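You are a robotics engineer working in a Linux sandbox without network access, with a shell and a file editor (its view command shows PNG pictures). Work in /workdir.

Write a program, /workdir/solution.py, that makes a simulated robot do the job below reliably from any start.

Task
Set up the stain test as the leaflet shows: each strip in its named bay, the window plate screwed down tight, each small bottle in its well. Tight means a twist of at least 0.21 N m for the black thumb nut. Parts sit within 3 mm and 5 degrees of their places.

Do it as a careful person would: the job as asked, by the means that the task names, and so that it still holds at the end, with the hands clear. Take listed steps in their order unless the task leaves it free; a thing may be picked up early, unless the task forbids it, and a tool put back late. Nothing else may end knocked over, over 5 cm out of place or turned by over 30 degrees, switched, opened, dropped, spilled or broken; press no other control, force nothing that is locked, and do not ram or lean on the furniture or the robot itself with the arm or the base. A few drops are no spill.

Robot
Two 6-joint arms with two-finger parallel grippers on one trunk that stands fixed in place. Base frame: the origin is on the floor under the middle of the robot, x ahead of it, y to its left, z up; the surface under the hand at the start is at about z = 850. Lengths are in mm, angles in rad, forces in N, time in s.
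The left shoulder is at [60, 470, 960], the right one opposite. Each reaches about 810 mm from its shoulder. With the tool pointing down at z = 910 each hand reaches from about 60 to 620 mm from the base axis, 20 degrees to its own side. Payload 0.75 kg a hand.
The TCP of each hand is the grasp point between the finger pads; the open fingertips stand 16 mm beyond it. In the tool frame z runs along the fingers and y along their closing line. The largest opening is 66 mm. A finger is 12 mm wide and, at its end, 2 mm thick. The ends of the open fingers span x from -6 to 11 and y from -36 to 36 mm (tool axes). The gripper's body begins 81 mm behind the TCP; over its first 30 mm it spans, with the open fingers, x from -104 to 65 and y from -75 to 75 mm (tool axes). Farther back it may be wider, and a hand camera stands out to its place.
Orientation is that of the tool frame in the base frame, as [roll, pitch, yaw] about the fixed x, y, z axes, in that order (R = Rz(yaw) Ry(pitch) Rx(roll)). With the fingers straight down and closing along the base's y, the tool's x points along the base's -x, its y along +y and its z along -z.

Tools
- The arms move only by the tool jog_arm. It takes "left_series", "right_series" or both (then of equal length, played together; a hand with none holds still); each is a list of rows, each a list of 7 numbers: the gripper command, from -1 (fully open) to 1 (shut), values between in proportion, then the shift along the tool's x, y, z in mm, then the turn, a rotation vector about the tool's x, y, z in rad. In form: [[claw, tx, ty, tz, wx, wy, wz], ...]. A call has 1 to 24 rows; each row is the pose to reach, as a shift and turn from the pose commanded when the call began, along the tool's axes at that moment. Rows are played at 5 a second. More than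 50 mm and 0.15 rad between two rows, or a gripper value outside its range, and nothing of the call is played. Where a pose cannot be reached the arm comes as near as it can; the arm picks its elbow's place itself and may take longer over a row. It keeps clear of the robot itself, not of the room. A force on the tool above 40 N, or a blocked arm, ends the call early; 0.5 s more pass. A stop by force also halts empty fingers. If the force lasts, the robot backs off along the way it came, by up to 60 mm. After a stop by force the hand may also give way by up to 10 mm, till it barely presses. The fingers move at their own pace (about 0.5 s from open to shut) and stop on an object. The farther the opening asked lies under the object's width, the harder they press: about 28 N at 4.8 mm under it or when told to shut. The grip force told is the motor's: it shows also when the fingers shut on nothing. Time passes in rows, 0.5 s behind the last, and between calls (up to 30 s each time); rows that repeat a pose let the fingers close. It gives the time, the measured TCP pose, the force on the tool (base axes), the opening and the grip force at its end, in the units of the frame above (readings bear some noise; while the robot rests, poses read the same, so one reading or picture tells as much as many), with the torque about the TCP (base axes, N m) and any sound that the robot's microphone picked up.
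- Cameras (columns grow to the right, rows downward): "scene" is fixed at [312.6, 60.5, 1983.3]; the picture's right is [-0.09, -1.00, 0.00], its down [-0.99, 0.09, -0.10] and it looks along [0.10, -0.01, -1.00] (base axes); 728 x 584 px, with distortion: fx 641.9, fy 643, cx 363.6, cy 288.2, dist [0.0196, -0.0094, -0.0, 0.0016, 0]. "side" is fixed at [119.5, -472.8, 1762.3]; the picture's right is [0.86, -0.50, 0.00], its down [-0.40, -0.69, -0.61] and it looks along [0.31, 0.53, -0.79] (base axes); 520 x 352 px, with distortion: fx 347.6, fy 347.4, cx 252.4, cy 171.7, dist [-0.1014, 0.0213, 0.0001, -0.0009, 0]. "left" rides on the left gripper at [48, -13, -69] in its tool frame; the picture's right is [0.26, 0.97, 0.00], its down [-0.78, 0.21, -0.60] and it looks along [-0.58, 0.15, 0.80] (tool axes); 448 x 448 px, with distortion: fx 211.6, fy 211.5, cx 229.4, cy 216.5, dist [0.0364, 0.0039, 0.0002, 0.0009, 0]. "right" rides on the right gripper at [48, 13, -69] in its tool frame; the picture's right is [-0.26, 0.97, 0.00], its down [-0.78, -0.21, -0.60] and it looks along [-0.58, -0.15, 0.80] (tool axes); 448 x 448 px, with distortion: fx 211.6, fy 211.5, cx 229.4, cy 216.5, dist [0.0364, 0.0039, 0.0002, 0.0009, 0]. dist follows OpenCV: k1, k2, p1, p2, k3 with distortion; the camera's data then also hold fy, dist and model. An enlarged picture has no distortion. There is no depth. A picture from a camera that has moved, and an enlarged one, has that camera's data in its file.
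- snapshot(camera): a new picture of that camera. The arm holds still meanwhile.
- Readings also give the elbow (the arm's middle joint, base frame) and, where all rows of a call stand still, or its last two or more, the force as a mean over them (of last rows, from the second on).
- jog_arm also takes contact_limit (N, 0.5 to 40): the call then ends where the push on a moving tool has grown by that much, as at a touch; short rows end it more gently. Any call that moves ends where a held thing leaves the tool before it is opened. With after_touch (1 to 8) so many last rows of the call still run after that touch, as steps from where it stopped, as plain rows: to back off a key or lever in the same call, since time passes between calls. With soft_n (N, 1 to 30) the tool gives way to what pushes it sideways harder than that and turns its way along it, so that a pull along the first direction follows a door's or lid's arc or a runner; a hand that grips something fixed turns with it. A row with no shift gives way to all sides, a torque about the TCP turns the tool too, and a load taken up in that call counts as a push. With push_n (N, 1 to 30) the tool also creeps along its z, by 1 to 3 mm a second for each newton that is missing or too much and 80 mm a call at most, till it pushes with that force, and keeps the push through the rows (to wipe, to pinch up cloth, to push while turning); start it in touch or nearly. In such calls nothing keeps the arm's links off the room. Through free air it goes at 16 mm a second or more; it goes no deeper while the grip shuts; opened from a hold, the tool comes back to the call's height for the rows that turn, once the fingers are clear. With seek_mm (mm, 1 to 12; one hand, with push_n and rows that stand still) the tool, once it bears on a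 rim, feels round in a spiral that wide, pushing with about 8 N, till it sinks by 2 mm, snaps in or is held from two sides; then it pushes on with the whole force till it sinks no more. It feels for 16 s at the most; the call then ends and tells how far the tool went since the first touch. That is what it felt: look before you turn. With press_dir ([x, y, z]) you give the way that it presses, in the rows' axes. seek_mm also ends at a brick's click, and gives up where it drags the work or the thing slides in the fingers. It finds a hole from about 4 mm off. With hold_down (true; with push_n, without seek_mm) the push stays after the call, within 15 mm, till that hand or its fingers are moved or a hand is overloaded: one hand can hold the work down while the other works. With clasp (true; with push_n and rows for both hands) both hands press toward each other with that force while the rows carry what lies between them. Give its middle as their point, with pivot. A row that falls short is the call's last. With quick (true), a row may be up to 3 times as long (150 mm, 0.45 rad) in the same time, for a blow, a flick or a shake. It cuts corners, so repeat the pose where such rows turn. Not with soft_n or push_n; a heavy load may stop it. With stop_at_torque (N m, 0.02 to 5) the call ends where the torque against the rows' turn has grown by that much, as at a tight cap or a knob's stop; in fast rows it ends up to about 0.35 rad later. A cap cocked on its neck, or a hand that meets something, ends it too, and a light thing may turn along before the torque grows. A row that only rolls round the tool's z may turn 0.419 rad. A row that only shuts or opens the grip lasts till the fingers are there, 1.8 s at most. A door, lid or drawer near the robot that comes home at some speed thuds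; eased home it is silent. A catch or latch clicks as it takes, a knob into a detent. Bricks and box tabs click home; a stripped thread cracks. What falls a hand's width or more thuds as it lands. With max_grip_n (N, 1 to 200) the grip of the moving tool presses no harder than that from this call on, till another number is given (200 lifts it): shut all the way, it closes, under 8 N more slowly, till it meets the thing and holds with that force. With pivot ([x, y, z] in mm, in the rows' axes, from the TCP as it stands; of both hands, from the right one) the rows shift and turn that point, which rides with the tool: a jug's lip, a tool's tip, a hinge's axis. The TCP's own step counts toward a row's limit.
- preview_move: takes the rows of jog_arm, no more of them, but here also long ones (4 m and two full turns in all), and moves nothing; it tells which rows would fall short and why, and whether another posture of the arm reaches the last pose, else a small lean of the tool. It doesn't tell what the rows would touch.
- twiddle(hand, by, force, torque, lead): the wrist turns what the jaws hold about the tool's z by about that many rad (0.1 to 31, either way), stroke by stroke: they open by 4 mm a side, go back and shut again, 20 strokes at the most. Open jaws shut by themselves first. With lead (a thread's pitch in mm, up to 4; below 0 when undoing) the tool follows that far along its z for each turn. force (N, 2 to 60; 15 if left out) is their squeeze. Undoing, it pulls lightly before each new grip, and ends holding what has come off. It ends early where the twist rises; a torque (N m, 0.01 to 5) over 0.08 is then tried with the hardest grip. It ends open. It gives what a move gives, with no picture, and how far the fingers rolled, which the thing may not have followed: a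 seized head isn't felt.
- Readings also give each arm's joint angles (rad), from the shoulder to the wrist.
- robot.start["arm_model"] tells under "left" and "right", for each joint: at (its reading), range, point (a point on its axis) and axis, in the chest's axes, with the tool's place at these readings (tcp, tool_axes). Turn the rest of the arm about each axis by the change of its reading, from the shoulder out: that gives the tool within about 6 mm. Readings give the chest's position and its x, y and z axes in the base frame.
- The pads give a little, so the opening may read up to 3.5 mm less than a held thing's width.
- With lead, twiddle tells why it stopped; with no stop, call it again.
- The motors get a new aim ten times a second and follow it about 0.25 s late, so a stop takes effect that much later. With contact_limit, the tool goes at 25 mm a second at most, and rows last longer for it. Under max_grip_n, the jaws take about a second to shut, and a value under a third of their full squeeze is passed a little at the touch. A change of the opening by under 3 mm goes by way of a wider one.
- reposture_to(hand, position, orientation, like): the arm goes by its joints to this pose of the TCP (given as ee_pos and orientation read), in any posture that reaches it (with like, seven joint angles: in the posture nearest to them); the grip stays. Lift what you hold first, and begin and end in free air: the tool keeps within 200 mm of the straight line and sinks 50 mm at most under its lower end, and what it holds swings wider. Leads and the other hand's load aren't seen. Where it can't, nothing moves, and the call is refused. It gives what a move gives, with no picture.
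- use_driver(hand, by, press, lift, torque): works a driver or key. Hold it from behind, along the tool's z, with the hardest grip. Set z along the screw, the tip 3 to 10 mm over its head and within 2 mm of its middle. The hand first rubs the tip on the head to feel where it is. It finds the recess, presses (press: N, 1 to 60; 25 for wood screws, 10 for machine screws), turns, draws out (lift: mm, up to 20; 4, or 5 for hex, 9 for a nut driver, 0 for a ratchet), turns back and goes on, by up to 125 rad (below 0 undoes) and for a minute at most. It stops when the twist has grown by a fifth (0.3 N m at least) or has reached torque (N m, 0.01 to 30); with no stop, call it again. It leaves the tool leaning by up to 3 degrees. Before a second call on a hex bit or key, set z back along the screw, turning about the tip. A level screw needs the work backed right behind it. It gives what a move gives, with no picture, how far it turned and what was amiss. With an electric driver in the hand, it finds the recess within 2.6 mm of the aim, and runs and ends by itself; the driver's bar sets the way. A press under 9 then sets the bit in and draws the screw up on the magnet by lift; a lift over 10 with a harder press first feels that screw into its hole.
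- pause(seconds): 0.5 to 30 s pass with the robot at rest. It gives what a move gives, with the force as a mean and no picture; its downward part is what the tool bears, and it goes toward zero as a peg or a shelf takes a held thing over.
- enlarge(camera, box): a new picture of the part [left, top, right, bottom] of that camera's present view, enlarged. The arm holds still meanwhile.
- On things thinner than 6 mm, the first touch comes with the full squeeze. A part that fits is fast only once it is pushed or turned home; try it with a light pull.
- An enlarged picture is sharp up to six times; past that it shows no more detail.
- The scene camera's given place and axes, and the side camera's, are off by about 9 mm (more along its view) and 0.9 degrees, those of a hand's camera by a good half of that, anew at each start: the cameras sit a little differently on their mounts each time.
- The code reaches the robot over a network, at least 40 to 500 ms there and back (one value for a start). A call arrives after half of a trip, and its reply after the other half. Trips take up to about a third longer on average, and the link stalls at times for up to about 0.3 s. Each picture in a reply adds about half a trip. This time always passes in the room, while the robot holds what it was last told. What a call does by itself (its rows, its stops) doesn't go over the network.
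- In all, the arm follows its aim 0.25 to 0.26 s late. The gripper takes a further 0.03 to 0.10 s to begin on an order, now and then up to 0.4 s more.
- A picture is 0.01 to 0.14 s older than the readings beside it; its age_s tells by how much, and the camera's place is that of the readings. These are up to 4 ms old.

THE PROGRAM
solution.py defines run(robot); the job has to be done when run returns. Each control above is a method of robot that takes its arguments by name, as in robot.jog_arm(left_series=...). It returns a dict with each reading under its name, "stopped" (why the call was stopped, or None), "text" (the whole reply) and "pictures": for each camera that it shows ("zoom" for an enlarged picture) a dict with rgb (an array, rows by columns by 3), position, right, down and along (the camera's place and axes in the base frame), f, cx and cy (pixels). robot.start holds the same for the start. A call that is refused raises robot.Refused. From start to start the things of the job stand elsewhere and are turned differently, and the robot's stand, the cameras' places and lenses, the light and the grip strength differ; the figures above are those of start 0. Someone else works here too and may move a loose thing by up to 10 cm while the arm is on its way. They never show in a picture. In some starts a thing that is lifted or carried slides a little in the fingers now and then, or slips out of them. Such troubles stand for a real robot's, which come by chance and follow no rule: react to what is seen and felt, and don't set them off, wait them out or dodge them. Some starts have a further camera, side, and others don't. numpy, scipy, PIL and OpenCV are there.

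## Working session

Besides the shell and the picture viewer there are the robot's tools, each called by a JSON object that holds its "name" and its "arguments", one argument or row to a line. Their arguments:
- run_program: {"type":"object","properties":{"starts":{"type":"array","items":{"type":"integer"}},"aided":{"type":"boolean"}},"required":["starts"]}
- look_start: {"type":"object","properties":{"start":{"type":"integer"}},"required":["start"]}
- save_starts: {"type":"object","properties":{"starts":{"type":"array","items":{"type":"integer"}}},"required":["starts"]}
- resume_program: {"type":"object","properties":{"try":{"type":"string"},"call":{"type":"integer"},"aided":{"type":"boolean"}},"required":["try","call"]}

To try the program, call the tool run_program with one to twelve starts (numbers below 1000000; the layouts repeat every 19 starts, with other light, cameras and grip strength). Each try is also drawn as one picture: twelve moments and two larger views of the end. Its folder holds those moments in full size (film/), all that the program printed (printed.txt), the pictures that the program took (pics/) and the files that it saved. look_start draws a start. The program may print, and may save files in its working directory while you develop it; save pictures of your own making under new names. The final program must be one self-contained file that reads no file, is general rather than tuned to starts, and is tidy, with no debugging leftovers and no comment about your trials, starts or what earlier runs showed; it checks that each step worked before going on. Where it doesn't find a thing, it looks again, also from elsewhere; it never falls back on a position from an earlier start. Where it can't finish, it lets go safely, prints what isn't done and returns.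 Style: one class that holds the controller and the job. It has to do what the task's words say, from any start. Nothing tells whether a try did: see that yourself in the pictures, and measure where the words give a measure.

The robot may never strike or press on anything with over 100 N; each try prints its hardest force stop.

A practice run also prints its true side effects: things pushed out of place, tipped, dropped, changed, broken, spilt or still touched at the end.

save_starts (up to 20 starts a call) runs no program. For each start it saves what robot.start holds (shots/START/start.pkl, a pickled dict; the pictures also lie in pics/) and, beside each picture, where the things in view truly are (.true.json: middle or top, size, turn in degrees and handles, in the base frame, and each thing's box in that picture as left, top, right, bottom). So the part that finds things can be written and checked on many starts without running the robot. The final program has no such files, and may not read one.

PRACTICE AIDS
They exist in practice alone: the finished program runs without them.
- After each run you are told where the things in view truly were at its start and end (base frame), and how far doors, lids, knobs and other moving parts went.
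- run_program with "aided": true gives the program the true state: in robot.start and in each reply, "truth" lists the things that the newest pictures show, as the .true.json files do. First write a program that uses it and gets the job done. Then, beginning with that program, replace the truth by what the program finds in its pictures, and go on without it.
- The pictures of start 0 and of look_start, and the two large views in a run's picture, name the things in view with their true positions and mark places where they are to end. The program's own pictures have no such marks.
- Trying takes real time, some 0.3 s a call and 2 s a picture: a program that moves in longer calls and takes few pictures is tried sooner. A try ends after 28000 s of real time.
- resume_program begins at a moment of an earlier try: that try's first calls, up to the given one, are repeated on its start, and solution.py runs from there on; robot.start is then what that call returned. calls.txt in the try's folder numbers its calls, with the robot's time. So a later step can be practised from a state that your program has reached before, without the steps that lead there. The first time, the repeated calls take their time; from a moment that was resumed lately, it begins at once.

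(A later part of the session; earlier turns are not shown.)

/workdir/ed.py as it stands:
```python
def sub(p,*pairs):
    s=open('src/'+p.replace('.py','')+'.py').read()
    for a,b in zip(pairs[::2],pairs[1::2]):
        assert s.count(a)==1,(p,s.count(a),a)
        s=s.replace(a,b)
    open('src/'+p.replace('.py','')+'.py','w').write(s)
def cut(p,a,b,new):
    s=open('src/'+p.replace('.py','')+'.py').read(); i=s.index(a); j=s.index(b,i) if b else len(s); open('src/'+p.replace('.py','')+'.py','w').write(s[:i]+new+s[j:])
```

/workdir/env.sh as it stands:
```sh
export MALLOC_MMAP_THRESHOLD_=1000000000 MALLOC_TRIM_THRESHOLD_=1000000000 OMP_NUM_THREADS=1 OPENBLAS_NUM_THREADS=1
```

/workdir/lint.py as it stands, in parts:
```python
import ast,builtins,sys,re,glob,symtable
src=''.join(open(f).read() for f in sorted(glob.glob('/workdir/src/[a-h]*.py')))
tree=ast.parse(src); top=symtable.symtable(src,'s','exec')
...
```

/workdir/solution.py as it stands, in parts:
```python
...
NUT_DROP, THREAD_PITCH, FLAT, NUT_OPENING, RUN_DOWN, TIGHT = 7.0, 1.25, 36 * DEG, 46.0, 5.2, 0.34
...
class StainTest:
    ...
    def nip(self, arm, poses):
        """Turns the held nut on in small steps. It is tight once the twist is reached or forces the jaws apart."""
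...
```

```bash
cd /workdir; sed -n 1480,1950p solution.py
```

```text
    def stays_put(self, view, thing):
        """Whether a mounted thing is held in its place, or else is still seen there: in the view, or from close by."""
        under_plate = thing.material in BAYS and self.plate.mounted
        under_nut = thing is self.plate and any(nut.mounted for nut in self.nuts)
        if under_plate or under_nut or thing.turns > 1 or thing.hidden or self.shown(view, thing) > 0.4:
            return True
        thing.hidden = self.judge_seat(thing, self.look_round(apply(thing.pose, thing.centre))) and thing.mounted
        return thing.hidden

    def mark_traces(self, view, thing):
        """Marks where a thing may lie: its colour; over other things, what has changed since all was in order."""
        marks, before = marks_of(view, thing.material), self.orderly_sight
        taken = covered(view, self.backdrop() + [(shape, view.pose @ pose) for shape, pose in view.riders])
        view.marks = marks * ~taken
        if before is not None and view.camera == before.camera:
            changes = np.clip(np.abs(view.smooth - before.smooth).max(-1) / 16 - 0.5, 0, 1)
            was_there = ndimage.binary_dilation(covered(view, [(thing.shape, thing.orderly_pose)]), iterations=2)
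            on_table = np.maximum(marks, 0.8 * changes * (1 - looks_bare(view)))
            view.marks = np.where(was_there, marks, np.where(taken, changes, on_table))

    def lying_guesses(self, view, thing):
        """Poses in which a thing may have come to lie where a view shows traces of it, the best marked first."""
        self.mark_traces(view, thing)
        others, guesses, far = self.known(thing), [], self.plank.pose[0, 3] + WALL - 35
        for rest in thing.rests:
            size, height = np.ptp(apply(rest, thing.shape[0].corners), axis=0), TABLE + apply(rest, thing.centre)[2]
            for _, x, y, yaw in footprints(view, view.marks, size[:2], [height, height + size[2] / 2], far):
                sight = (view.pose[:3, 3] - [x, y, height]) / (view.pose[2, 3] - height)
                for turn, level in product(np.arange(0, 360, 180 if size.max() > 40 else 45) * DEG, (None, 0, 60)):
                    pose = lying = flat(x, y, TABLE, yaw + turn) @ rest
                    for _ in range(0 if level is None else 2):
                        lying = fallen(thing, shifted(pose, level * sight), others)
                        level = apply(lying, thing.centre)[2] - height
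                    if overlap(thing, lying, others) < 0.15 and not any(alike(thing, lying, old) for old in guesses):
                        guesses.append(lying)
        return sorted(guesses, key=lambda pose: -coverage(view, thing, pose))

    def look_round(self, target):
        """Two close pictures of a place from different sides, by the nearer hand that can get them."""
        views = []
        for arm in sorted(self.arms, key=lambda arm: norm(SHOULDER[arm.hand] - target)):
            for turn in (0.7, -0.7)[len(views):]:
                with suppress(Blocked):
                    self.look_at(arm, target, 200, turn, sight=PAST_FINGERS)
                    views.append(self.hand_view(arm))
                    self.observe(arm, views[-1], self.plank, 4 * STANDING)
            self.park(arm)
        return views

    def best_pose(self, thing, guesses, views):
        """The score and the pose, near one of the guesses, that the edges and the marks in views bear out best."""
        others, backdrop = self.known(thing), self.backdrop(thing)

        def judged(pose, cov, bonus=0.0):
            found = fit(views, [(thing.shape, pose)], backdrop, apply(pose, thing.centre), cov, tries=2)
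            pose, edges = found.D @ pose, found.count / (found.count / max(found.share, 0.01) + 40)
            unlikely = 1.5 * overlap(thing, pose, others) + max(heights_over(thing, pose, others).min() - 3, 0) / 30
            return edges + max(coverage(view, thing, pose) for view in views) / 2 - unlikely + bonus, pose

        ranked = [judged(pose, spread([6, 6, 1], [0.7, 0.7, 10]), 0.05) for pose in guesses]
        for i in range(120):
            ranked.sort(key=lambda result: -result[0])
            if ranked[0][0] > 1.3 - i / 500:
                break
            pose, draw = ranked[min(i % 3 * i % 5, len(ranked) - 1)][1], self.random.normal(size=7)
            centre = apply(pose, thing.centre)
            loose_way = (15 * unit(views[-1].pose[:3, 3] - centre), thing.size[0] / 6 * pose[:3, 0])[i % 7 > 4]
            pose = motion(draw[:6] * [3, 3, 3, 0.2, 0.2, 0.1] + np.r_[draw[6] * loose_way, 0, 0, 0], centre) @ pose
            ranked.append(judged(fallen(thing, pose, others) if i % 2 else pose, spread(7, 10)))
        return max(ranked, key=lambda result: result[0])

    def inspect(self, thing, guesses, view):
        """Looks closely at the places where guesses put a thing. Gives its pose, or None if it is at none of them."""
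        results = [(0.8, None)]
        while guesses and coverage(view, thing, guesses[0]) > 0.3 and len(results) < 4 and results[-1][0] < 1.15:
            place = apply(guesses[0], thing.centre)
            way = lambda pose: norm(apply(pose, thing.centre) - place)
            views, there = self.look_round(place), [pose for pose in guesses if way(pose) < 60]
            there += [pose for close in views for pose in self.lying_guesses(close, thing)[:2] if way(pose) < 90]
            results.append(self.best_pose(thing, there, views + [view]))
            guesses = [pose for pose in guesses if way(pose) >= 60]
        return max(results, key=lambda result: result[0])[1]

    def track_down(self, thing, view):
        """Finds a thing that may lie anywhere and anyhow: in the scene's view, or else from the hands."""
        last, thing.pose, thing.mounted, thing.doubtful = [thing.pose] * (thing.pose is not None), None, False, True
        round_plank = [[x, side * y, 0] for x, y in ((130, 380), (-60, 400), (-60, 130)) for side in (1, -1)]
        for view in chain([view], self.wide_views([T[:3, 3] for T in last] + [*apply(self.plank.pose, round_plank)])):
            if (pose := self.inspect(thing, self.lying_guesses(view, thing) + last, view)) is not None:
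                thing.doubtful = False
                return self.note_seat(thing, levelled(thing, pose))
        raise Setback(f"the {thing.name} is not to be seen")
    # ------------------------------------------------------------ planning carries

    def spots(self, thing, near, rest=np.eye(4)):
        """Poses at which a thing can be set down for a while, at those places on the table that near picks."""
        cells = TABLE_GRID[::7, ::7][self.bare[::7, ::7] > thing.size[1] / 2 + 8]
        yaws = np.arange(0, 360, 30) if tilt_of(rest) else np.arange(24 // len(thing.variants)) * 15
        poses = [flat(x, y, TABLE, yaw * DEG) @ rest for x, y in cells[near(cells)] for yaw in yaws]
        poses = np.reshape(poses, (-1, 4, 4))
        points = thing.outline @ np.swapaxes(poses[:, :2, :3], 1, 2) + poses[:, None, :2, 3]
        room = ndimage.map_coordinates(self.bare, np.moveaxis((points - TABLE_GRID[0, 0]) / CELL, -1, 0), order=0)
        return list(poses[room.min(1) > 12])

    def hand_over_spots(self, thing):
        """Where both arms may reach a thing: on the table, or for a strip also on the plate while that waits."""
        in_reach = lambda cells: np.max([norm(cells - at[:2], axis=1) for at in SHOULDER.values()], 0) < 760
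        spots, plate = self.spots(thing, in_reach), self.plate.pose
        if thing.material in BAYS and not self.plate.mounted and tilt_of(plate) < 2 * DEG:
            spots += [plate @ flat(x, 0, self.plate.size[2]) for x in range(-75, 76, 15)]
        return spots

    def turning_spots(self, thing):
        """Open places well within an arm's reach, where a thing can be set down in any way that it can lie."""
        def open_and_handy(cells):
            room = np.minimum(ndimage.map_coordinates(self.bare, (cells - TABLE_GRID[0, 0]).T / CELL, order=0), 110)
            merits = [room - np.abs(norm(cells - at[:2], axis=1) - 440) / 2 for at in SHOULDER.values()]
            return np.concatenate([np.argsort(-merit)[:20:4] for merit in merits])

        return [spot for rest in thing.rests for spot in self.spots(thing, open_and_handy, rest)]

    def finger_room(self, thing, pose):
        """How wide the fingers open for a thing at a pose: on the plank there is little room."""
        return min(OPENING, thing.width + (10 if apply(pose, thing.corners)[:, 2].min() > TABLE + 30 else 22))

    def plan(self, thing, ends):
        """The next carry of a thing toward one of the ends, or None.

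        A hard carry is weighed against chains of carries in which the thing is handed over, or even turned over."""
        carry = self.first_carry(thing, ends, [], thing.spares[:0])
        if not carry or carry.total > EXTRA_CARRY + 2 + 3 * bool(self.holder(thing)):
            spots = self.hand_over_spots(thing)
            carry = self.first_carry(thing, ends, spots, thing.spares[:0])
            if not carry or carry.total > 4 * EXTRA_CARRY:
                carry = self.first_carry(thing, ends, spots + self.turning_spots(thing), thing.spares)
        return carry

    def first_carry(self, thing, ends, spots, spares):
        """The first carry of the cheapest chain to one of the ends, with stops at spots, or None.

        The room round a spot is worked out only once the spot is part of the cheapest chain."""
        holder, rolls = self.holder(thing), thing.rolls
        grasps, grasp_costs = np.r_[thing.grasps, spares], np.r_[thing.grasp_costs, np.full(len(spares), 2.5)]
        if holder:
            grasps, grasp_costs, rolls = np.r_[grasps, [inv(holder.in_hand)]], np.r_[grasp_costs, 0], rolls[:0]
        starts = [thing.pose @ motion(np.r_[0, 0, 15 * abs(roll), roll, 0, 0], 12 * UP) for roll in rolls]
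        poses, ways = starts + ends + spots, thing.variants[:, None] @ grasps
        nodes = np.split(np.arange(len(poses)), np.cumsum([len(starts), len(ends)]))
        costs = np.array([[work_strain(arm, pose @ ways) + grasp_costs / 2 for arm in self.arms] for pose in poses])
        costs[nodes[0]] += (rolls[:, None, None, None] / (7 * DEG)) ** 2
        costs[nodes[1]] *= 1.5
        costs += USUAL_CROWDING
        obstacles, checked = [self.obstacles(arm, thing) for arm in self.arms], set()
        unchecked = set(nodes[0]) | {nodes[1][0]}
        while unchecked:
            for node, i in product(unchecked, range(2)):
                at, possible = thing.pose if node < len(starts) else poses[node], np.isfinite(costs[node, i])
                if possible.any():
                    cost = crowding(self.arms[i], poses[node] @ ways[possible], self.finger_room(thing, at),
                                    obstacles[i] + [(thing.shape, at, 0)], leave=thing.leave + 3 * bool(holder))
                    costs[node, i][possible] += cost - USUAL_CROWDING
            checked |= unchecked
            best = costs.min(2).reshape(len(poses), -1)
            paid = best[nodes[0]].min(0, initial=np.inf)
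            if holder:
                paid[(HANDS.index(holder.hand) + 1) * len(grasps) - 1] = 0
            total, carries = cheapest_chain(best, paid, nodes[1], nodes[2])
            unchecked = {node for _, node in carries} - checked if np.isfinite(total) else set()
        if not np.isfinite(total):
            return None
        (way, end), (i, g) = carries[0], divmod(carries[0][0], len(grasps))
        variant = lambda node: thing.variants[costs[node, i, :, g].argmin()]
        carry = Record(arm=self.arms[i], grasp=grasps[g], target=poses[end] @ variant(end), last=len(carries) == 1,
                       total=total, count=len(carries))
        if not holder:
            start = best[nodes[0], way].argmin()
            carry.pose, carry.tool = thing.pose @ variant(start), poses[start] @ variant(start) @ grasps[g]
        return carry

    def plan_drag(self, thing, way):
        """The arm, and the tool's pose on top of a thing, with which it is best slid along a way."""
        tip = apply(thing.pose, thing.centre)
        tip[2] = floor_under(tip[None], [thing])[0]
        T = np.array([flat(*tip, yaw * DEG) @ grasp(lean * DEG, 0, 0)
                      for yaw, lean in product(range(0, 360, 15), range(0, 46, 5))])
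        costs = np.zeros((2, len(T)))
        for (arm, cost), shift in product(zip(self.arms, costs), way[np.linspace(0, len(way) - 1, 6).astype(int)]):
            poses, possible = shifted(T, shift), np.isfinite(cost)
            if possible.any():
                room = crowding(arm, poses[possible], 0, self.obstacles(arm, thing), leave=thing.leave)
                cost[possible] = np.maximum(cost[possible], work_strain(arm, poses[possible]) + room)
        if not np.isfinite(costs.min()):
            raise Blocked(f"no arm can slide the {thing.name}")
        return self.arms[costs.min(1).argmin()], T[costs.min(0).argmin()]

    # ------------------------------------------------------------ taking and placing

    def back_off(self, thing):
        """How far the empty hand comes in along its fingers, so as to start clear of the thing."""
        return max(BACK_OFF, thing.size[2] - 65)

    def see_target(self, arm, thing):
        """Looks from the hand at the thing that it is about to take."""
        heading = {10: 10, 24: 0.1}.get(len(thing.variants), 2) if tilt_of(thing.pose) < 20 * DEG else 3
        if not self.observe(arm, self.hand_view(arm), thing, spread([3, 3, 0.3], [0.2, 0.2, heading])):
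            thing.doubtful = True
            raise Setback(f"the {thing.name} is not where it was")

    def take(self, thing, carry):
        """Goes to a thing, looks, grips and lifts it. Tells whether it has it; if not, the carry needs a new plan."""
        arm, thing.pose = carry.arm, carry.pose
        G, opening = inv(thing.pose) @ carry.tool, self.finger_room(thing, thing.pose)
        arm.grip = grip_for(opening)
        self.travel(arm, motor_angles(arm, standoff(arm, carry.tool, self.back_off(thing))))
        for lift, trims in ((RISE, 2), (0, 0)):
            self.see_target(arm, thing)
            T = (thing.pose @ G)[None]
            cost = work_strain(arm, T) + crowding(arm, T, opening, self.obstacles(arm, thing), leave=thing.leave + 2)
            if not np.isfinite(cost[0]) or norm((T[0] - carry.tool)[:3, 3]) > 20:
                return False
            self.settle(arm, shifted(T[0], lift * UP), mm=2.5, deg=1.5, tries=trims, step=20 if lift else 10)
        self.see_target(arm, thing)
        self.settle(arm, thing.pose @ G, mm=1.5, deg=0.8, tries=2)
        if thing is self.plate:
            self.note_rest()
        self.grip(arm, 0)
        width = np.ptp(thing.corners @ carry.grasp[:3, 1])
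        if not -4 < self.opening(arm) - (width if width < OPENING else thing.web) < 3:
            thing.doubtful = True
            raise Setback(f"the fingers did not close on the {thing.name}")
        planned = inv(carry.grasp)
        left_by_pads = gap(planned, inv(self.tool(arm)) @ thing.pose) * [1, 0, 1, 0, 1, 0]
        arm.load, arm.in_hand, thing.hidden = thing, motion(left_by_pads, planned[:3, 3]) @ planned, False
        lifted = lambda: (apply(self.pose_of(thing), thing.corners) - apply(thing.pose, thing.corners))[:, 2].min()
        for _ in range(2):
            if lifted() < RISE - 5:
                self.rise(arm, RISE + 10 - max(0, lifted()))
                self.see_load(arm, self.hand_view(arm))
        return True

    def release(self, arm):
        """Lets go of the load and lifts the hand off it."""
        thing = arm.load
        self.send(arm, [forward(arm.hand, self.joints(arm.hand) + arm.bias)])
        thing.pose, arm.load, self.in_order = self.pose_of(thing), None, True
        self.grip(arm, self.finger_room(thing, thing.pose))
        T = self.tool(arm)
        self.rise(arm)
        self.line(arm, standoff(arm, T, self.back_off(thing)), step=20)

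    def hover(self, arm, target):
        """Brings the load above target, and looks before the last stretch whether it has slid in the fingers."""
        self.travel(arm, motor_angles(arm, standoff(arm, target @ inv(arm.in_hand), self.back_off(arm.load) - 20)))
        self.see_load(arm, self.hand_view(arm))
        self.settle(arm, shifted(target @ inv(arm.in_hand), (RISE - 5) * UP), mm=2, deg=1, tries=1)

    def set_down(self, arm, target):
        """Sets the load down on a level surface for a while."""
        thing = arm.load
        self.hover(arm, target)
        view = self.hand_view(arm)
        self.see_load(arm, view)
        on_plate = apply(target, thing.corners)[:, 2].min() > TABLE + 5 and thing is not self.plate
        self.observe(arm, view, self.plate if on_plate else self.plank, STANDING)
        T = target @ inv(arm.in_hand)
        self.settle(arm, self.raised(arm, T, 10), mm=2, deg=1, tries=2)
        self.line(arm, T, push=2.5, step=3, hold=2)
        self.release(arm)
        thing.pose = motion(gap(target, thing.pose) * [1, 1, 0, 0, 0, 1], target[:3, 3]) @ target

    def misfit(self, thing, pose):
        """How far a thing's base is from its place on the plank: sideways, and upward at its highest corner."""
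        local = inv(self.plank.pose @ thing.place) @ pose
        base = thing.corners[thing.corners[:, 2] < 7] * [1, 1, 0]
        return norm(local[:2, 3]), apply(local, base)[:, 2].max()

    def seat_strip(self, arm, target, x, y):
        """Dips one corner of a strip into its bay, slides it into the bay's corner and lays it flat."""
        dipped = motion(np.r_[0, 0, 0, -4 * y, 2 * x, 0] * DEG, np.array([50.0 * x, 25 * y, 0]))
        at = lambda inward, lean=np.eye(4): target @ flat(inward * x, inward * y, 0) @ lean @ inv(arm.in_hand)
        self.settle(arm, self.raised(arm, at(-2.5, dipped), 11), deg=0.4)
        self.line(arm, at(-2.5, dipped), push=2, step=3)
        self.line(arm, at(3, dipped), push=2.5, drag=1, step=1.5, hold=0)
        self.line(arm, at(3), at(1), push=2.5, step=1.5, hold=0)
        self.line(arm, at(0), push=5, step=1.5, hold=2)

    def lower_into(self, arm, target, depth):
        """Lowers the load by depth past the edge that guides it to target, circling where it lands on that edge.

        Each new attempt begins farther aside. Tells whether the load went past the edge."""
        T, attempt = target @ inv(arm.in_hand), arm.load.attempts % 7
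        entry = shifted(T, -1.7 * np.sqrt(attempt) * rot_z(2.4 * (attempt - 1))[:, 0] + depth * UP)
        self.settle(arm, self.raised(arm, entry, 7), mm=0.7, deg=0.25, tries=4)
        for radius in (0, 1.5, 3):
            circle = [shifted(entry, radius * rot_z(i * np.pi / 4)[:, 0]) for i in range(11 if radius else 1)]
            self.line(arm, *circle, push=2.5, drag=0.4 * radius, step=2, hold=2)
            if self.tool(arm)[2, 3] < entry[2, 3] - 3:
                self.line(arm, T, push=2.5, step=4, hold=2)
                return True
        return False

    def shuffle(self, arm, target):
        """Slides the load to and fro across target, bearing down, so that it drops off any ledge."""
        T = target @ inv(arm.in_hand)
        strokes = [shifted(T, 2.5 * side * rot_z(a * DEG)[:, 0]) for a in (45, -45, 0, 90) for side in (1, -1)]
        self.line(arm, *strokes, T, push=3, drag=1.3, step=2, hold=0)
        self.line(arm, T, push=3, hold=2)

    def mount(self, arm, target):
        """Puts the load in its place on the plank, lets go and checks that it sits there."""
        thing, turn = arm.load, inv(self.plank.pose) @ target
        self.hover(arm, target)
        view = self.see_plank(arm)
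        if view.sight < 50 and thing is self.plate:
            self.rise(arm, 22)
            above = self.tool(arm)
            for aside in (-40, 0):
                self.line(arm, shifted(above, aside * self.plank.pose[:3, 0]))
                view = self.see_plank(arm)
        for _ in range(4):
            self.see_load(arm, view)
            target = self.plank.pose @ turn
            if thing.material in BAYS:
                self.seat_strip(arm, target, *((1, 1), (-1, -1), (1, -1), (-1, 1))[thing.attempts % 4])
            elif self.lower_into(arm, target, thing.ledges[0] - thing.let_fall) and thing is self.plate:
                self.shuffle(arm, target)
            self.see_load(arm, self.see_plank(arm))
            aside, above = self.misfit(thing, self.pose_of(thing))
            if aside < 5 and above < 0.47 * thing.ledges[0]:
                break
            thing.attempts += 1
            self.rise(arm, thing.ledges[0] + 12)
            view = self.see_plank(arm)
        else:
            raise Setback(f"the {thing.name} does not go into its place")
        self.release(arm)
        self.check_seat(arm, thing)

    def seated(self, thing, pose):
        """A thing's pose in its place on the plank, turned as in pose."""
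        place = self.plank.pose @ thing.place
        return place @ flat(0, 0, 0, yaw_of(inv(place) @ pose))

    def note_seat(self, thing, pose):
        """Takes pose for a thing's, and notes whether it sits in its place there."""
        aside, above = self.misfit(thing, pose) if thing.place is not None else (np.inf, np.inf)
        thing.mounted = aside < 6 and above < max(2.5, 0.4 * thing.ledges[-1]) and tilt_of(pose) < 8 * DEG
        thing.pose = self.seated(thing, pose) if thing.mounted else pose

    def judge_seat(self, thing, views):
        """Judges whether a thing sits in its place or is caught on a ledge, by the edges that stay in sight."""
        shape, others = upper_part(thing.shape, min(thing.ledges[0] + 1, thing.size[2] / 2)), self.backdrop(thing)
        seat, best, most = self.seated(thing, thing.pose), None, 0.5
        guesses = [(seat, 0.6, 0)] + [(seat @ lift, 0.6, 0.06) for lift in caught_poses(thing)] + [(seat, 5, 0.14)]
        for pose, mm, handicap in guesses:
            found = fit(views, [(shape, pose)], others, pose[:3, 3], spread([mm, mm, mm / 2], [mm / 3, mm / 3, mm]), 1)
            if found.share - handicap > most:
                best, most = found.D @ pose, found.share - handicap
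        if best is not None:
            self.note_seat(thing, best)
        return best is not None

    def check_seat(self, arm, thing):
        """Looks whether a thing that was let go sits in its place; if it seems not to, also from two other sides."""
        views = [self.see_plank(arm)]
        if not self.judge_seat(thing, views) or not thing.mounted:
            thing.attempts += 1
            self.park(arm)
            if not self.judge_seat(thing, views + self.look_round(apply(thing.pose, thing.centre))):
                thing.doubtful = True
                raise Setback(f"the {thing.name} is not seen in its place")

    def carry(self, thing, ends):
        """Takes a thing, unless a hand has it, and gives the carry that brings it nearer to one of the ends."""
        for _ in range(4):
            carry = self.plan(thing, ends)
            if carry is None:
                raise Blocked(f"no arm can carry the {thing.name}")
            if self.holder(thing):
                return carry
            for arm in self.arms:
                if arm is not carry.arm:
                    self.park(arm)
            self.take(thing, carry)
        raise Setback(f"the {thing.name} could not be taken")

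    def bring(self, thing):
        """Brings a thing to its place on the plank, or the plate rest back to where it stood."""
        for _ in range(12):
            if not self.holder(thing):
                self.clear_hands()
                self.survey()
            if thing.mounted:
                return
            ends = [shifted(self.plank.pose @ thing.place, thing.let_fall * UP)]
            try:
                carry = self.carry(thing, ends)
            except Blocked:
                self.recover()
                self.make_room(thing, ends)
                continue
            if carry.last and thing is not self.rest:
                self.mount(carry.arm, carry.target)
            else:
                self.set_down(carry.arm, carry.target)
        raise Setback(f"the {thing.name} does not sit in its place")

    def let_down(self, arm):
        """Lowers a load straight onto whatever is under it, and lets go."""
        if thing := arm.load:
            height = heights_over(thing, self.pose_of(thing), self.known(thing)).min()
            with suppress(Setback):
                self.line(arm, shifted(self.tool(arm), -max(height, 0) * UP), push=2.5, step=6, hold=2)
            thing.doubtful = True
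            if arm.load:
                self.release(arm)

    def clear_hands(self):
        """Sets down whatever a hand holds: near by on the table, where it came from, or else right under the hand."""
        for arm in self.arms:
            if arm.load:
                spots = self.spots(arm.load, lambda cells: norm(cells - self.tool(arm)[:2, 3], axis=1) < 250)
                if carry := self.plan(arm.load, [arm.load.pose] + spots[::len(spots) // 200 + 1]):
                    self.set_down(arm, carry.target)
                self.let_down(arm)

    def drag_clear(self, thing):
        """Slides a strip or a nut under the shut fingertips out of a narrow place on the table."""
        slides = thing.material in (*BAYS, "black") and apply(thing.pose, thing.corners)[:, 2].min() < TABLE + 9
        way = way_out(thing, self.backdrop(thing), self.bare) if slides else None
        if way is None:
            raise Blocked(f"there is no way to slide the {thing.name}")
        self.note_rest()
        arm, T = self.plan_drag(thing, way)
        arm.grip, press = grip_for(0), inv(thing.pose) @ T
        self.travel(arm, motor_angles(arm, standoff(arm, T)))
        self.see_target(arm, thing)
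        T, thing.doubtful = thing.pose @ press, True
        self.settle(arm, self.raised(arm, T, 12), mm=2, deg=1, tries=2)
        self.line(arm, T, push=7, step=3, hold=2)
        self.line(arm, *(shifted(T, shift) for shift in way[::-4][::-1]), push=7, drag=3.5, step=6, hold=3)
        thing.pose, thing.leave = shifted(thing.pose, way[-1]), 0.0
        self.rise(arm)
        self.grip(arm, OPENING)

    def move_neighbour(self, thing, ends):
        """Takes away a neighbour that keeps the hands from a thing."""
        away = lambda other: norm((other.pose - thing.pose)[:2, 3])
        for other in sorted(self.known(thing, self.plank, self.rest, self.plate), key=away):
            if not other.mounted and away(other) < 190:
                pose, other.pose = other.pose, None
                helps, other.pose = self.plan(thing, ends), pose
                if helps:
                    spots = self.spots(other, lambda cells: norm(cells - thing.pose[:2, 3], axis=1) > 190)
                    spots.sort(key=lambda spot: norm((spot - pose)[:2, 3]))
                    carry = self.carry(other, spots[:1200 // len(other.variants)])
                    return self.set_down(carry.arm, carry.target)
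        raise Blocked(f"no neighbour is in the way of the {thing.name}")

    def make_room(self, thing, ends):
        """Helps with a thing that no arm can take or carry on: by moving it or a neighbour, or by narrower margins."""
        if not self.holder(thing):
            with suppress(Blocked):
                return self.drag_clear(thing)
            with suppress(Blocked):
                return self.move_neighbour(thing, ends)
        if thing.leave == 9:
            self.clear_hands()
            thing.doubtful = True
        thing.leave = min(thing.leave + 3, 9)
```

```bash
cd /workdir; sed -n 1950,2100p solution.py
```

```text
    # ------------------------------------------------------------ screwing

    def plan_strokes(self, nut):
        """The arm, the grasp and the first and last heading for the best clockwise strokes on a nut."""
        headings = -np.arange(40) * FLAT / 4
        T = np.array([flat(*nut.pose[:3, 3], heading) for heading in headings])[:, None] @ nut.grasps
        best, least = None, np.inf
        for arm in self.arms:
            cost, q = strain(arm, T), motor_angles(arm, T)
            possible = np.isfinite(cost)
            if not possible.any():
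                continue
            cost[possible] += crowding(arm, T[possible], NUT_OPENING, self.obstacles(arm, nut), lifts=[0])
            effort = np.abs(np.roll(q, -1, 0) - q) / (FLAT / 4)
            cost = np.where(effort.max(-1) < 3, cost + 2 * effort[..., :5].max(-1), np.inf)
            for first, flats in product(range(40), range(1, 6)):
                total = cost[np.arange(first - 1, first + 4 * flats + 1) % 40].max(0) + 8 / flats
                if total.min() < least:
                    least = total.min()
                    best = Record(arm=arm, grasp=nut.grasps[total.argmin()], first=headings[first],
                                  last=headings[first] - flats * FLAT)
        if best is None:
            raise Setback("no arm can turn the thumb nut")
        return best

    def nip(self, arm, poses):
        """Turns the held nut on in small steps. It is tight once the twist is reached or forces the jaws apart."""
        narrowest, friction = self.opening(arm), 0.06 + 0.25 * (np.pi - tilt_of(poses[0]))
        for T in poses:
            self.line(arm, T, step=30, free=False)
            twist = self.reading[arm.hand + "_moment"][2] - friction
            narrowest = min(narrowest, self.opening(arm))
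            if twist > TIGHT or (twist > TIGHT / 2 and self.opening(arm) > narrowest + 0.6):
                return True
        return False

    def screw(self, nut, turns):
        """Screws a nut down, stroke by stroke, till it has made so many turns in all or is tight."""
        for arm in self.arms:
            self.park(arm)
        plan = self.plan_strokes(nut)
        arm, arm.grip = plan.arm, grip_for(NUT_OPENING)
        at = lambda heading: flat(*nut.pose[:3, 3], heading) @ plan.grasp
        arc = lambda a, b, step: [at(h) for h in np.linspace(a, b, int(abs(b - a) / step) + 2)[1:]]
        now = lambda near: near + wrap(yaw_of(self.tool(arm) @ inv(plan.grasp)) - near)
        on_flats = lambda: plan.first + 6 * DEG - (plan.first + 6 * DEG - yaw_of(nut.pose)) % FLAT
        self.travel(arm, motor_angles(arm, standoff(arm, at(on_flats()))))
        self.see_plank(arm)
        self.settle(arm, self.raised(arm, at(on_flats()), 20), mm=2, deg=1, tries=2)
        for stroke in range(150):
            start = on_flats()
            if stroke % 4 == 0:
                self.settle(arm, at(start), mm=1.5, deg=0.8)
                self.see_plank(arm)
                self.settle(arm, at(start), mm=1.5, deg=0.8)
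            self.grip(arm, 0)
            if abs(self.opening(arm) - nut.width) > 3.5:
                nut.mounted = nut.turns > 1
                raise Setback("the fingers did not close on the thumb nut")
            nut.tight = nut.tight and self.nip(arm, arc(start, start - 12 * DEG, 3.1 * DEG))
            way = arc(now(start), min(plan.last, now(start)), 0.14)
            if not nut.tight and self.line(arm, *way, step=30, free=False, stop_at_torque=0.25):
                reached = now((start + plan.last) / 2)
                nut.tight = self.nip(arm, arc(reached, max(reached - 24 * DEG, plan.last - 9 * DEG), 3.1 * DEG))
            end = now((start + plan.last) / 2)
            nut.turns += (start - end) / (2 * np.pi)
            height = max(PLATE_TOP, STUD_TOP - NUT_DROP - THREAD_PITCH * nut.turns)
            nut.pose = flat(*nut.pose[:2, 3], TABLE + height, end)
            self.grip(arm, NUT_OPENING)
            if nut.tight or nut.turns >= turns:
                break
            self.line(arm, *arc(end, on_flats(), 0.14), step=30)
        self.rise(arm)

    def tighten(self):
        """Runs one nut nearly down, so that the plate can't tip; then tightens both in turn till neither gives."""
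        self.survey()
        if not all(nut.mounted for nut in self.nuts):
            return
        if not any(nut.tight for nut in self.nuts) and self.nuts[0].turns < RUN_DOWN:
            self.screw(self.nuts[0], RUN_DOWN)
        for nut in self.nuts[::-1] * 4:
            before = nut.turns
            self.screw(nut, max(before + 1, RUN_DOWN + 2.5))
            if not nut.tight:
                raise Setback("a thumb nut does not get tight")
            if nut.turns - before < 0.07 and all(nut.tight for nut in self.nuts):
                self.screwed_down = True
                return
        raise Setback("the thumb nuts keep giving")
    # ------------------------------------------------------------ the job

    def get_ready(self):
        """Lifts the hands out of the way, finds the things and learns the arms' errors."""
        if self.plank.pose is None:
            for arm in self.arms:
                self.anchor(arm)
                self.swing(arm, [np.r_[self.joints(arm.hand)[0], PARKED[arm.hand][1:]], PARKED[arm.hand]])
            self.find_plank()
        self.survey()
        for arm in self.arms:
            if not arm.calibrated:
                self.calibrate(arm)

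    def bring_nut(self):
        """Sets a loose nut on the nearest free stud."""
        nuts = [nut for nut in self.nuts if self.holder(nut)]
        if not nuts:
            self.clear_hands()
            self.survey()
            nuts = [nut for nut in self.nuts if not nut.mounted]
        taken = [nut.place[1, 3] for nut in self.nuts if nut.mounted]
        places = [flat(0, y, STUD_TOP - NUT_DROP) for y in (STUD_Y, -STUD_Y) if y not in taken]
        way = lambda pair: norm((self.pose_of(pair[0]) - self.plank.pose @ pair[1])[:2, 3])
        for nut, place in sorted(product(nuts, places), key=way)[:1]:
            nut.place, nut.turns, nut.tight = place, 0.0, False
            self.bring(nut)

    def steps_left(self):
        """What is still to do, in the leaflet's order: the words for each step and the call that does it."""
        def place(things):
            return [(f"the {t.name} is not in its place", partial(self.bring, t)) for t in things if not t.mounted]

        return ([("the hands are not calibrated", self.get_ready)] * (not all(arm.calibrated for arm in self.arms))
                + place([*self.strips, self.plate])
                + [("a thumb nut is not on its stud", self.bring_nut) for nut in self.nuts if not nut.mounted]
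                + [("the window plate is not screwed down tight", self.tighten)] * (not self.screwed_down)
                + place([*self.bottles, self.rest]))

    def recover(self):
        """Takes stock after a setback, and lifts the hands away from the work."""
        with suppress(Setback):
            self.call("pause", seconds=1.0)
        for arm in self.arms:
            if np.abs(self.joints(arm.hand) - PARKED[arm.hand]).max() > 0.1 and self.plank.pose is not None:
                self.anchor(arm)
                if not arm.load and arm.grip > 0.9:
                    self.grip(arm, self.opening(arm) + 12)
                self.rise(arm)

    def withdraw(self):
        """Sets down whatever a hand still holds, and parks the arms."""
        steps = [self.clear_hands] + [partial(step, arm) for step in (self.let_down, self.park) for arm in self.arms]
        for step in steps:
            with suppress(Exception):
                step()

    def do_job(self):
        """Works through the steps. Whatever goes wrong in one, the hands are lifted clear and it is begun again."""
        setbacks = Counter()
```

```bash
cd /workdir; . ./env.sh; grep -n "tight" src/*.py | grep -v z_wrap | cut -c1-170; grep -n "def make_thing" -A16 src/e_things.py; grep -n "def make_nut" -A22 src/e_things.py; grep -n "nip" src/z_wrap.py; grep -n -B2 "^ *# ------" solution.py | cut -c1-90
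```

```text
src/a_geom.py:1:"""Sets up the stain test: the strips in their bays, the window plate screwed down tight, the bottles in their wells.
src/e_things.py:113:                  pose=None, doubtful=False, hidden=False, mounted=False, attempts=0, leave=0.0, turns=0.0, tight=False)
src/h1_move.py:67:        tight = self.send(arm, forward(arm.hand, np.array(aims)), **options)
src/h1_move.py:70:        return tight
src/h5_screw.py:28:        """Turns the held nut on in small steps. It is tight once the twist is reached or forces the jaws apart."""
src/h5_screw.py:39:        """Screws a nut down, stroke by stroke, till it has made so many turns in all or is tight."""
src/h5_screw.py:61:            nut.tight = nut.tight and self.nip(arm, arc(start, start - 12 * DEG, 3.1 * DEG))
src/h5_screw.py:63:            if not nut.tight and self.line(arm, *way, step=30, free=False, stop_at_torque=0.25):
src/h5_screw.py:65:                nut.tight = self.nip(arm, arc(reached, max(reached - 24 * DEG, plan.last - 9 * DEG), 3.1 * DEG))
src/h5_screw.py:71:            if nut.tight or nut.turns >= turns:
src/h5_screw.py:76:    def tighten(self):
src/h5_screw.py:77:        """Runs one nut nearly down, so that the plate can't tip; then tightens both in turn till neither gives."""
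src/h5_screw.py:81:        if not any(nut.tight for nut in self.nuts) and self.nuts[0].turns < RUN_DOWN:
src/h5_screw.py:86:            if not nut.tight:
src/h5_screw.py:87:                raise Setback("a thumb nut does not get tight")
src/h5_screw.py:88:            if nut.turns - before < 0.07 and all(nut.tight for nut in self.nuts):
src/h6_job.py:26:            nut.place, nut.turns, nut.tight = place, 0.0, False
src/h6_job.py:37:                + [("the window plate is not screwed down tight", self.tighten)] * (not self.screwed_down)
93:def make_thing(name, shape, place=None, symmetry=1, falls=(), grasps=(), holds=(np.eye(4),), spares=(), web=0.0,
94-               rolls=(0,), ledges=(), let_fall=0.0):
95-    """A thing that looks the same in symmetry turns about its z, and that may also lie turned by falls (degrees).
96-
97-    Its grasps are given by lean, offset and height at each of its holds; spares are for when none of them will do.
98-    Where it is wider than the fingers open, they hold a web of it. On the way into its place on the plank it may
99-    catch on ledges of the given heights. It is let go let_fall above that place."""
100-    corners, centre = np.vstack([part.corners for part in shape]), shape[0].centre
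101-    size, points = np.ptp(corners, axis=0), np.vstack([bulk(part) for part in shape])
102-    rests = [rot(np.multiply(turn, DEG)) for turn in [(0, 0, 0), *falls]]
103-    ways = [(hold, lean * DEG, offset, low) for hold, (lean, offset, low) in product(holds, grasps)]
104-    return Record(name=name, shape=shape, material=MATERIALS[shape[0].material], corners=corners, centre=centre,
105-                  size=size, width=np.ptp(shape[0].corners[:, 1]), web=web,
106-                  bulk=points, core=centre + (points - centre) * (1 - 5 / size),
107-                  outline=np.vstack([part.edges[::3, :3] for part in shape] + [corners[::3]]),
108-                  variants=np.array([flat(0, 0, 0, 2 * np.pi * i / symmetry) for i in range(symmetry)]),
109-                  rests=[frame(R, np.r_[-(R @ centre)[:2], -(corners @ R[2]).min()]) for R in rests],
139:def make_nut():
140-    return make_thing("thumb nut", nut_shape(), None, 10, falls=[(90, 0, 0), (180, 0, 0)], ledges=[NUT_DROP],
141-                      grasps=product(range(-35, 46, 5), [0], [5]), spares=grasps_round([(0, 0, 10)], 2.5))
142-
143-
144-def make_bottle(sauce, colour):
145-    return make_thing(f"{sauce} bottle", bottle_shape(colour), flat(*WELLS[colour], PLANK_TOP), 24, falls=[(0, 90, 0)],
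146-                      grasps=product(range(-35, 71, 5), [0], [58]), spares=grasps_round([(0, 0, 62)], 7), ledges=[16])
147-
148-
149-def caught_poses(thing):
150-    """How a thing may lie against its place when it is caught on a ledge, all round or on one side."""
151-    for height in thing.ledges:
152-        yield flat(0, 0, height)
153-        for x, y in ((1, 0), (-1, 0), (0, 1), (0, -1)):
154-            yield frame(rot([y * height / thing.size[1], x * height / thing.size[0], 0]), height / 2 * UP)
155-
156-
157-def alike(thing, A, B):
158-    """Whether a thing looks nearly the same at two poses."""
159-    return (norm(apply(A - B, thing.centre)) < 4
160-            and np.einsum("ij,nij->n", A[:3, :3], (B @ thing.variants)[:, :3, :3]).max() > 1 + 2 * np.cos(9 * DEG))
161-
71:    def nip(s,arm,poses):
72:        n=s.n; s.log=[]; r=super().nip(arm,poses); s.say('NIP',r,'lean %.0f'%(180-tilt_of(poses[0])/DEG),' '.join(s.log)); return r
18-from scipy.spatial.transform import Rotation
19-
20:# ---------------------------------------------------------------- rigid motions
--
116-    return M @ cov @ M.T
117-
118:# ---------------------------------------------------------------- shapes of the thing
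--
218-    return hull(material, np.vstack([tip, base]), np.vstack(rows))
219-
220:# ---------------------------------------------------------------- fitting shapes to p
--
461-
462-
463:# ---------------------------------------------------------------- the arms
--
563-                      np.kron(np.eye(2), T[:3, :3]), np.eye(6)])
564-
565:# ---------------------------------------------------------------- the things of the j
--
761-            + [(panel, plank_pose @ frame(rot([turn * DEG, 0, 0]), [-145, 870, 365])) 
762-
763:# ---------------------------------------------------------------- room and reach
--
881-    return total, carries
882-
883:# ---------------------------------------------------------------- finding things by t
--
1003-    return y[0, np.convolve(np.minimum(paper, 0.4) - 0.3 * bare, span, "same").argmax
1004-
1005:# ---------------------------------------------------------------- the controller and
--
1046-                      grip=-1.0, load=None, in_hand=None, calibrated=False)
1047-
1048:    # ------------------------------------------------------------ readings
--
1088-        return [t for t in things if t.pose is not None and not any(t is other for ot
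1089-
1090:    # ------------------------------------------------------------ moving
--
1252-            self.travel(arm, PARKED[arm.hand])
1253-
1254:    # ------------------------------------------------------------ seeing
--
1570-                return self.note_seat(thing, levelled(thing, pose))
1571-        raise Setback(f"the {thing.name} is not to be seen")
1572:    # ------------------------------------------------------------ planning carries
--
1673-        return self.arms[costs.min(1).argmin()], T[costs.min(0).argmin()]
1674-
1675:    # ------------------------------------------------------------ taking and placing
--
1949-        thing.leave = min(thing.leave + 3, 9)
1950-
1951:    # ------------------------------------------------------------ screwing
--
2039-                return
2040-        raise Setback("the thumb nuts keep giving")
2041:    # ------------------------------------------------------------ the job
```

```bash
cd /workdir; . ./env.sh; python - <<'E'
from ed import sub
sub('e_things', """                  pose=None, doubtful=False, hidden=False, mounted=False, attempts=0, leave=0.0, turns=0.0, tight=False)""",
"""                  pose=None, doubtful=False, hidden=False, mounted=False, attempts=0, leave=0.0,
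                  turns=0.0, twist=0.0, tight=False)""")
sub('h5_screw', "def nip(self, arm, poses):", "def nip(self, arm, nut, poses):",
 """            twist = self.reading[arm.hand + "_moment"][2] - friction""", """            nut.twist = self.reading[arm.hand + "_moment"][2] - friction""",
 "if twist > TIGHT or (twist > TIGHT / 2 and", "if nut.twist > TIGHT or (nut.twist > TIGHT / 2 and",
 "self.nip(arm, arc(start,", "self.nip(arm, nut, arc(start,",
 "self.nip(arm, arc(reached,", "self.nip(arm, nut, arc(reached,",
 """                self.screwed_down = True
""", """                self.screwed_down = True
                print("The thumb nuts are tight, at {:.2f} and {:.2f} N m.".format(*(nut.twist for nut in self.nuts)))
""")
sub('z_wrap', "def nip(s,arm,poses):", "def nip(s,arm,nut,poses):", "super().nip(arm,poses)", "super().nip(arm,nut,poses)")
import glob
files = sorted(glob.glob('src/[a-h]*.py'))
for f, nxt in zip(files, files[1:]+[None]):
    t = open(f).read().strip('\n') + '\n'
    if nxt:
        t += '\n' if open(nxt).read().lstrip('\n').startswith('    ') else '\n\n'
    open(f,'w').write(t)
E
cat src/[a-h]*.py > solution.py; python lint.py | tail -4; diff runs/046_start1012/solution.py solution.py; grep -n "^TIGHT\|TIGHT =" solution.py; sed -n '/A thumb nut: how far/,+3p' solution.py
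```

```text
unused local .0 in genexpr
unused globals []
undefined attrs set() unused set()
2129 lines; long: []
117a118
> 
219a221
> 
564a567
> 
676c679,680
<                   pose=None, doubtful=False, hidden=False, mounted=False, attempts=0, leave=0.0, turns=0.0, tight=False)
---
>                   pose=None, doubtful=False, hidden=False, mounted=False, attempts=0, leave=0.0,
>                   turns=0.0, twist=0.0, tight=False)
762a767
> 
882a888
> 
1004a1011
> 
1571a1579
> 
1976c1984
<     def nip(self, arm, poses):
---
>     def nip(self, arm, nut, poses):
1981c1989
<             twist = self.reading[arm.hand + "_moment"][2] - friction
---
>             nut.twist = self.reading[arm.hand + "_moment"][2] - friction
1983c1991
<             if twist > TIGHT or (twist > TIGHT / 2 and self.opening(arm) > narrowest + 0.6):
---
>             if nut.twist > TIGHT or (nut.twist > TIGHT / 2 and self.opening(arm) > narrowest + 0.6):
2010c2018
<             nut.tight = nut.tight and self.nip(arm, arc(start, start - 12 * DEG, 3.1 * DEG))
---
>             nut.tight = nut.tight and self.nip(arm, nut, arc(start, start - 12 * DEG, 3.1 * DEG))
2014c2022
<                 nut.tight = self.nip(arm, arc(reached, max(reached - 24 * DEG, plan.last - 9 * DEG), 3.1 * DEG))
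---
>                 nut.tight = self.nip(arm, nut, arc(reached, max(reached - 24 * DEG, plan.last - 9 * DEG), 3.1 * DEG))
2038a2047
>                 print("The thumb nuts are tight, at {:.2f} and {:.2f} N m.".format(*(nut.twist for nut in self.nuts)))
2040a2050
> 
578:NUT_DROP, THREAD_PITCH, FLAT, NUT_OPENING, RUN_DOWN, TIGHT = 7.0, 1.25, 36 * DEG, 46.0, 5.2, 0.34
# A thumb nut: how far it drops over its stud, its pitch, the angle between its flats, the opening that clears it,
# the turns that bring it near the plate, and the twist aimed at (N m; at least 0.21 is asked for).
NUT_DROP, THREAD_PITCH, FLAT, NUT_OPENING, RUN_DOWN, TIGHT = 7.0, 1.25, 36 * DEG, 46.0, 5.2, 0.34
FINGER_TIP = np.array([[-0.2, 0, 16], [9.8, 0, 16], [9.8, 1.8, 16], [-0.2, 2, 16]])
```

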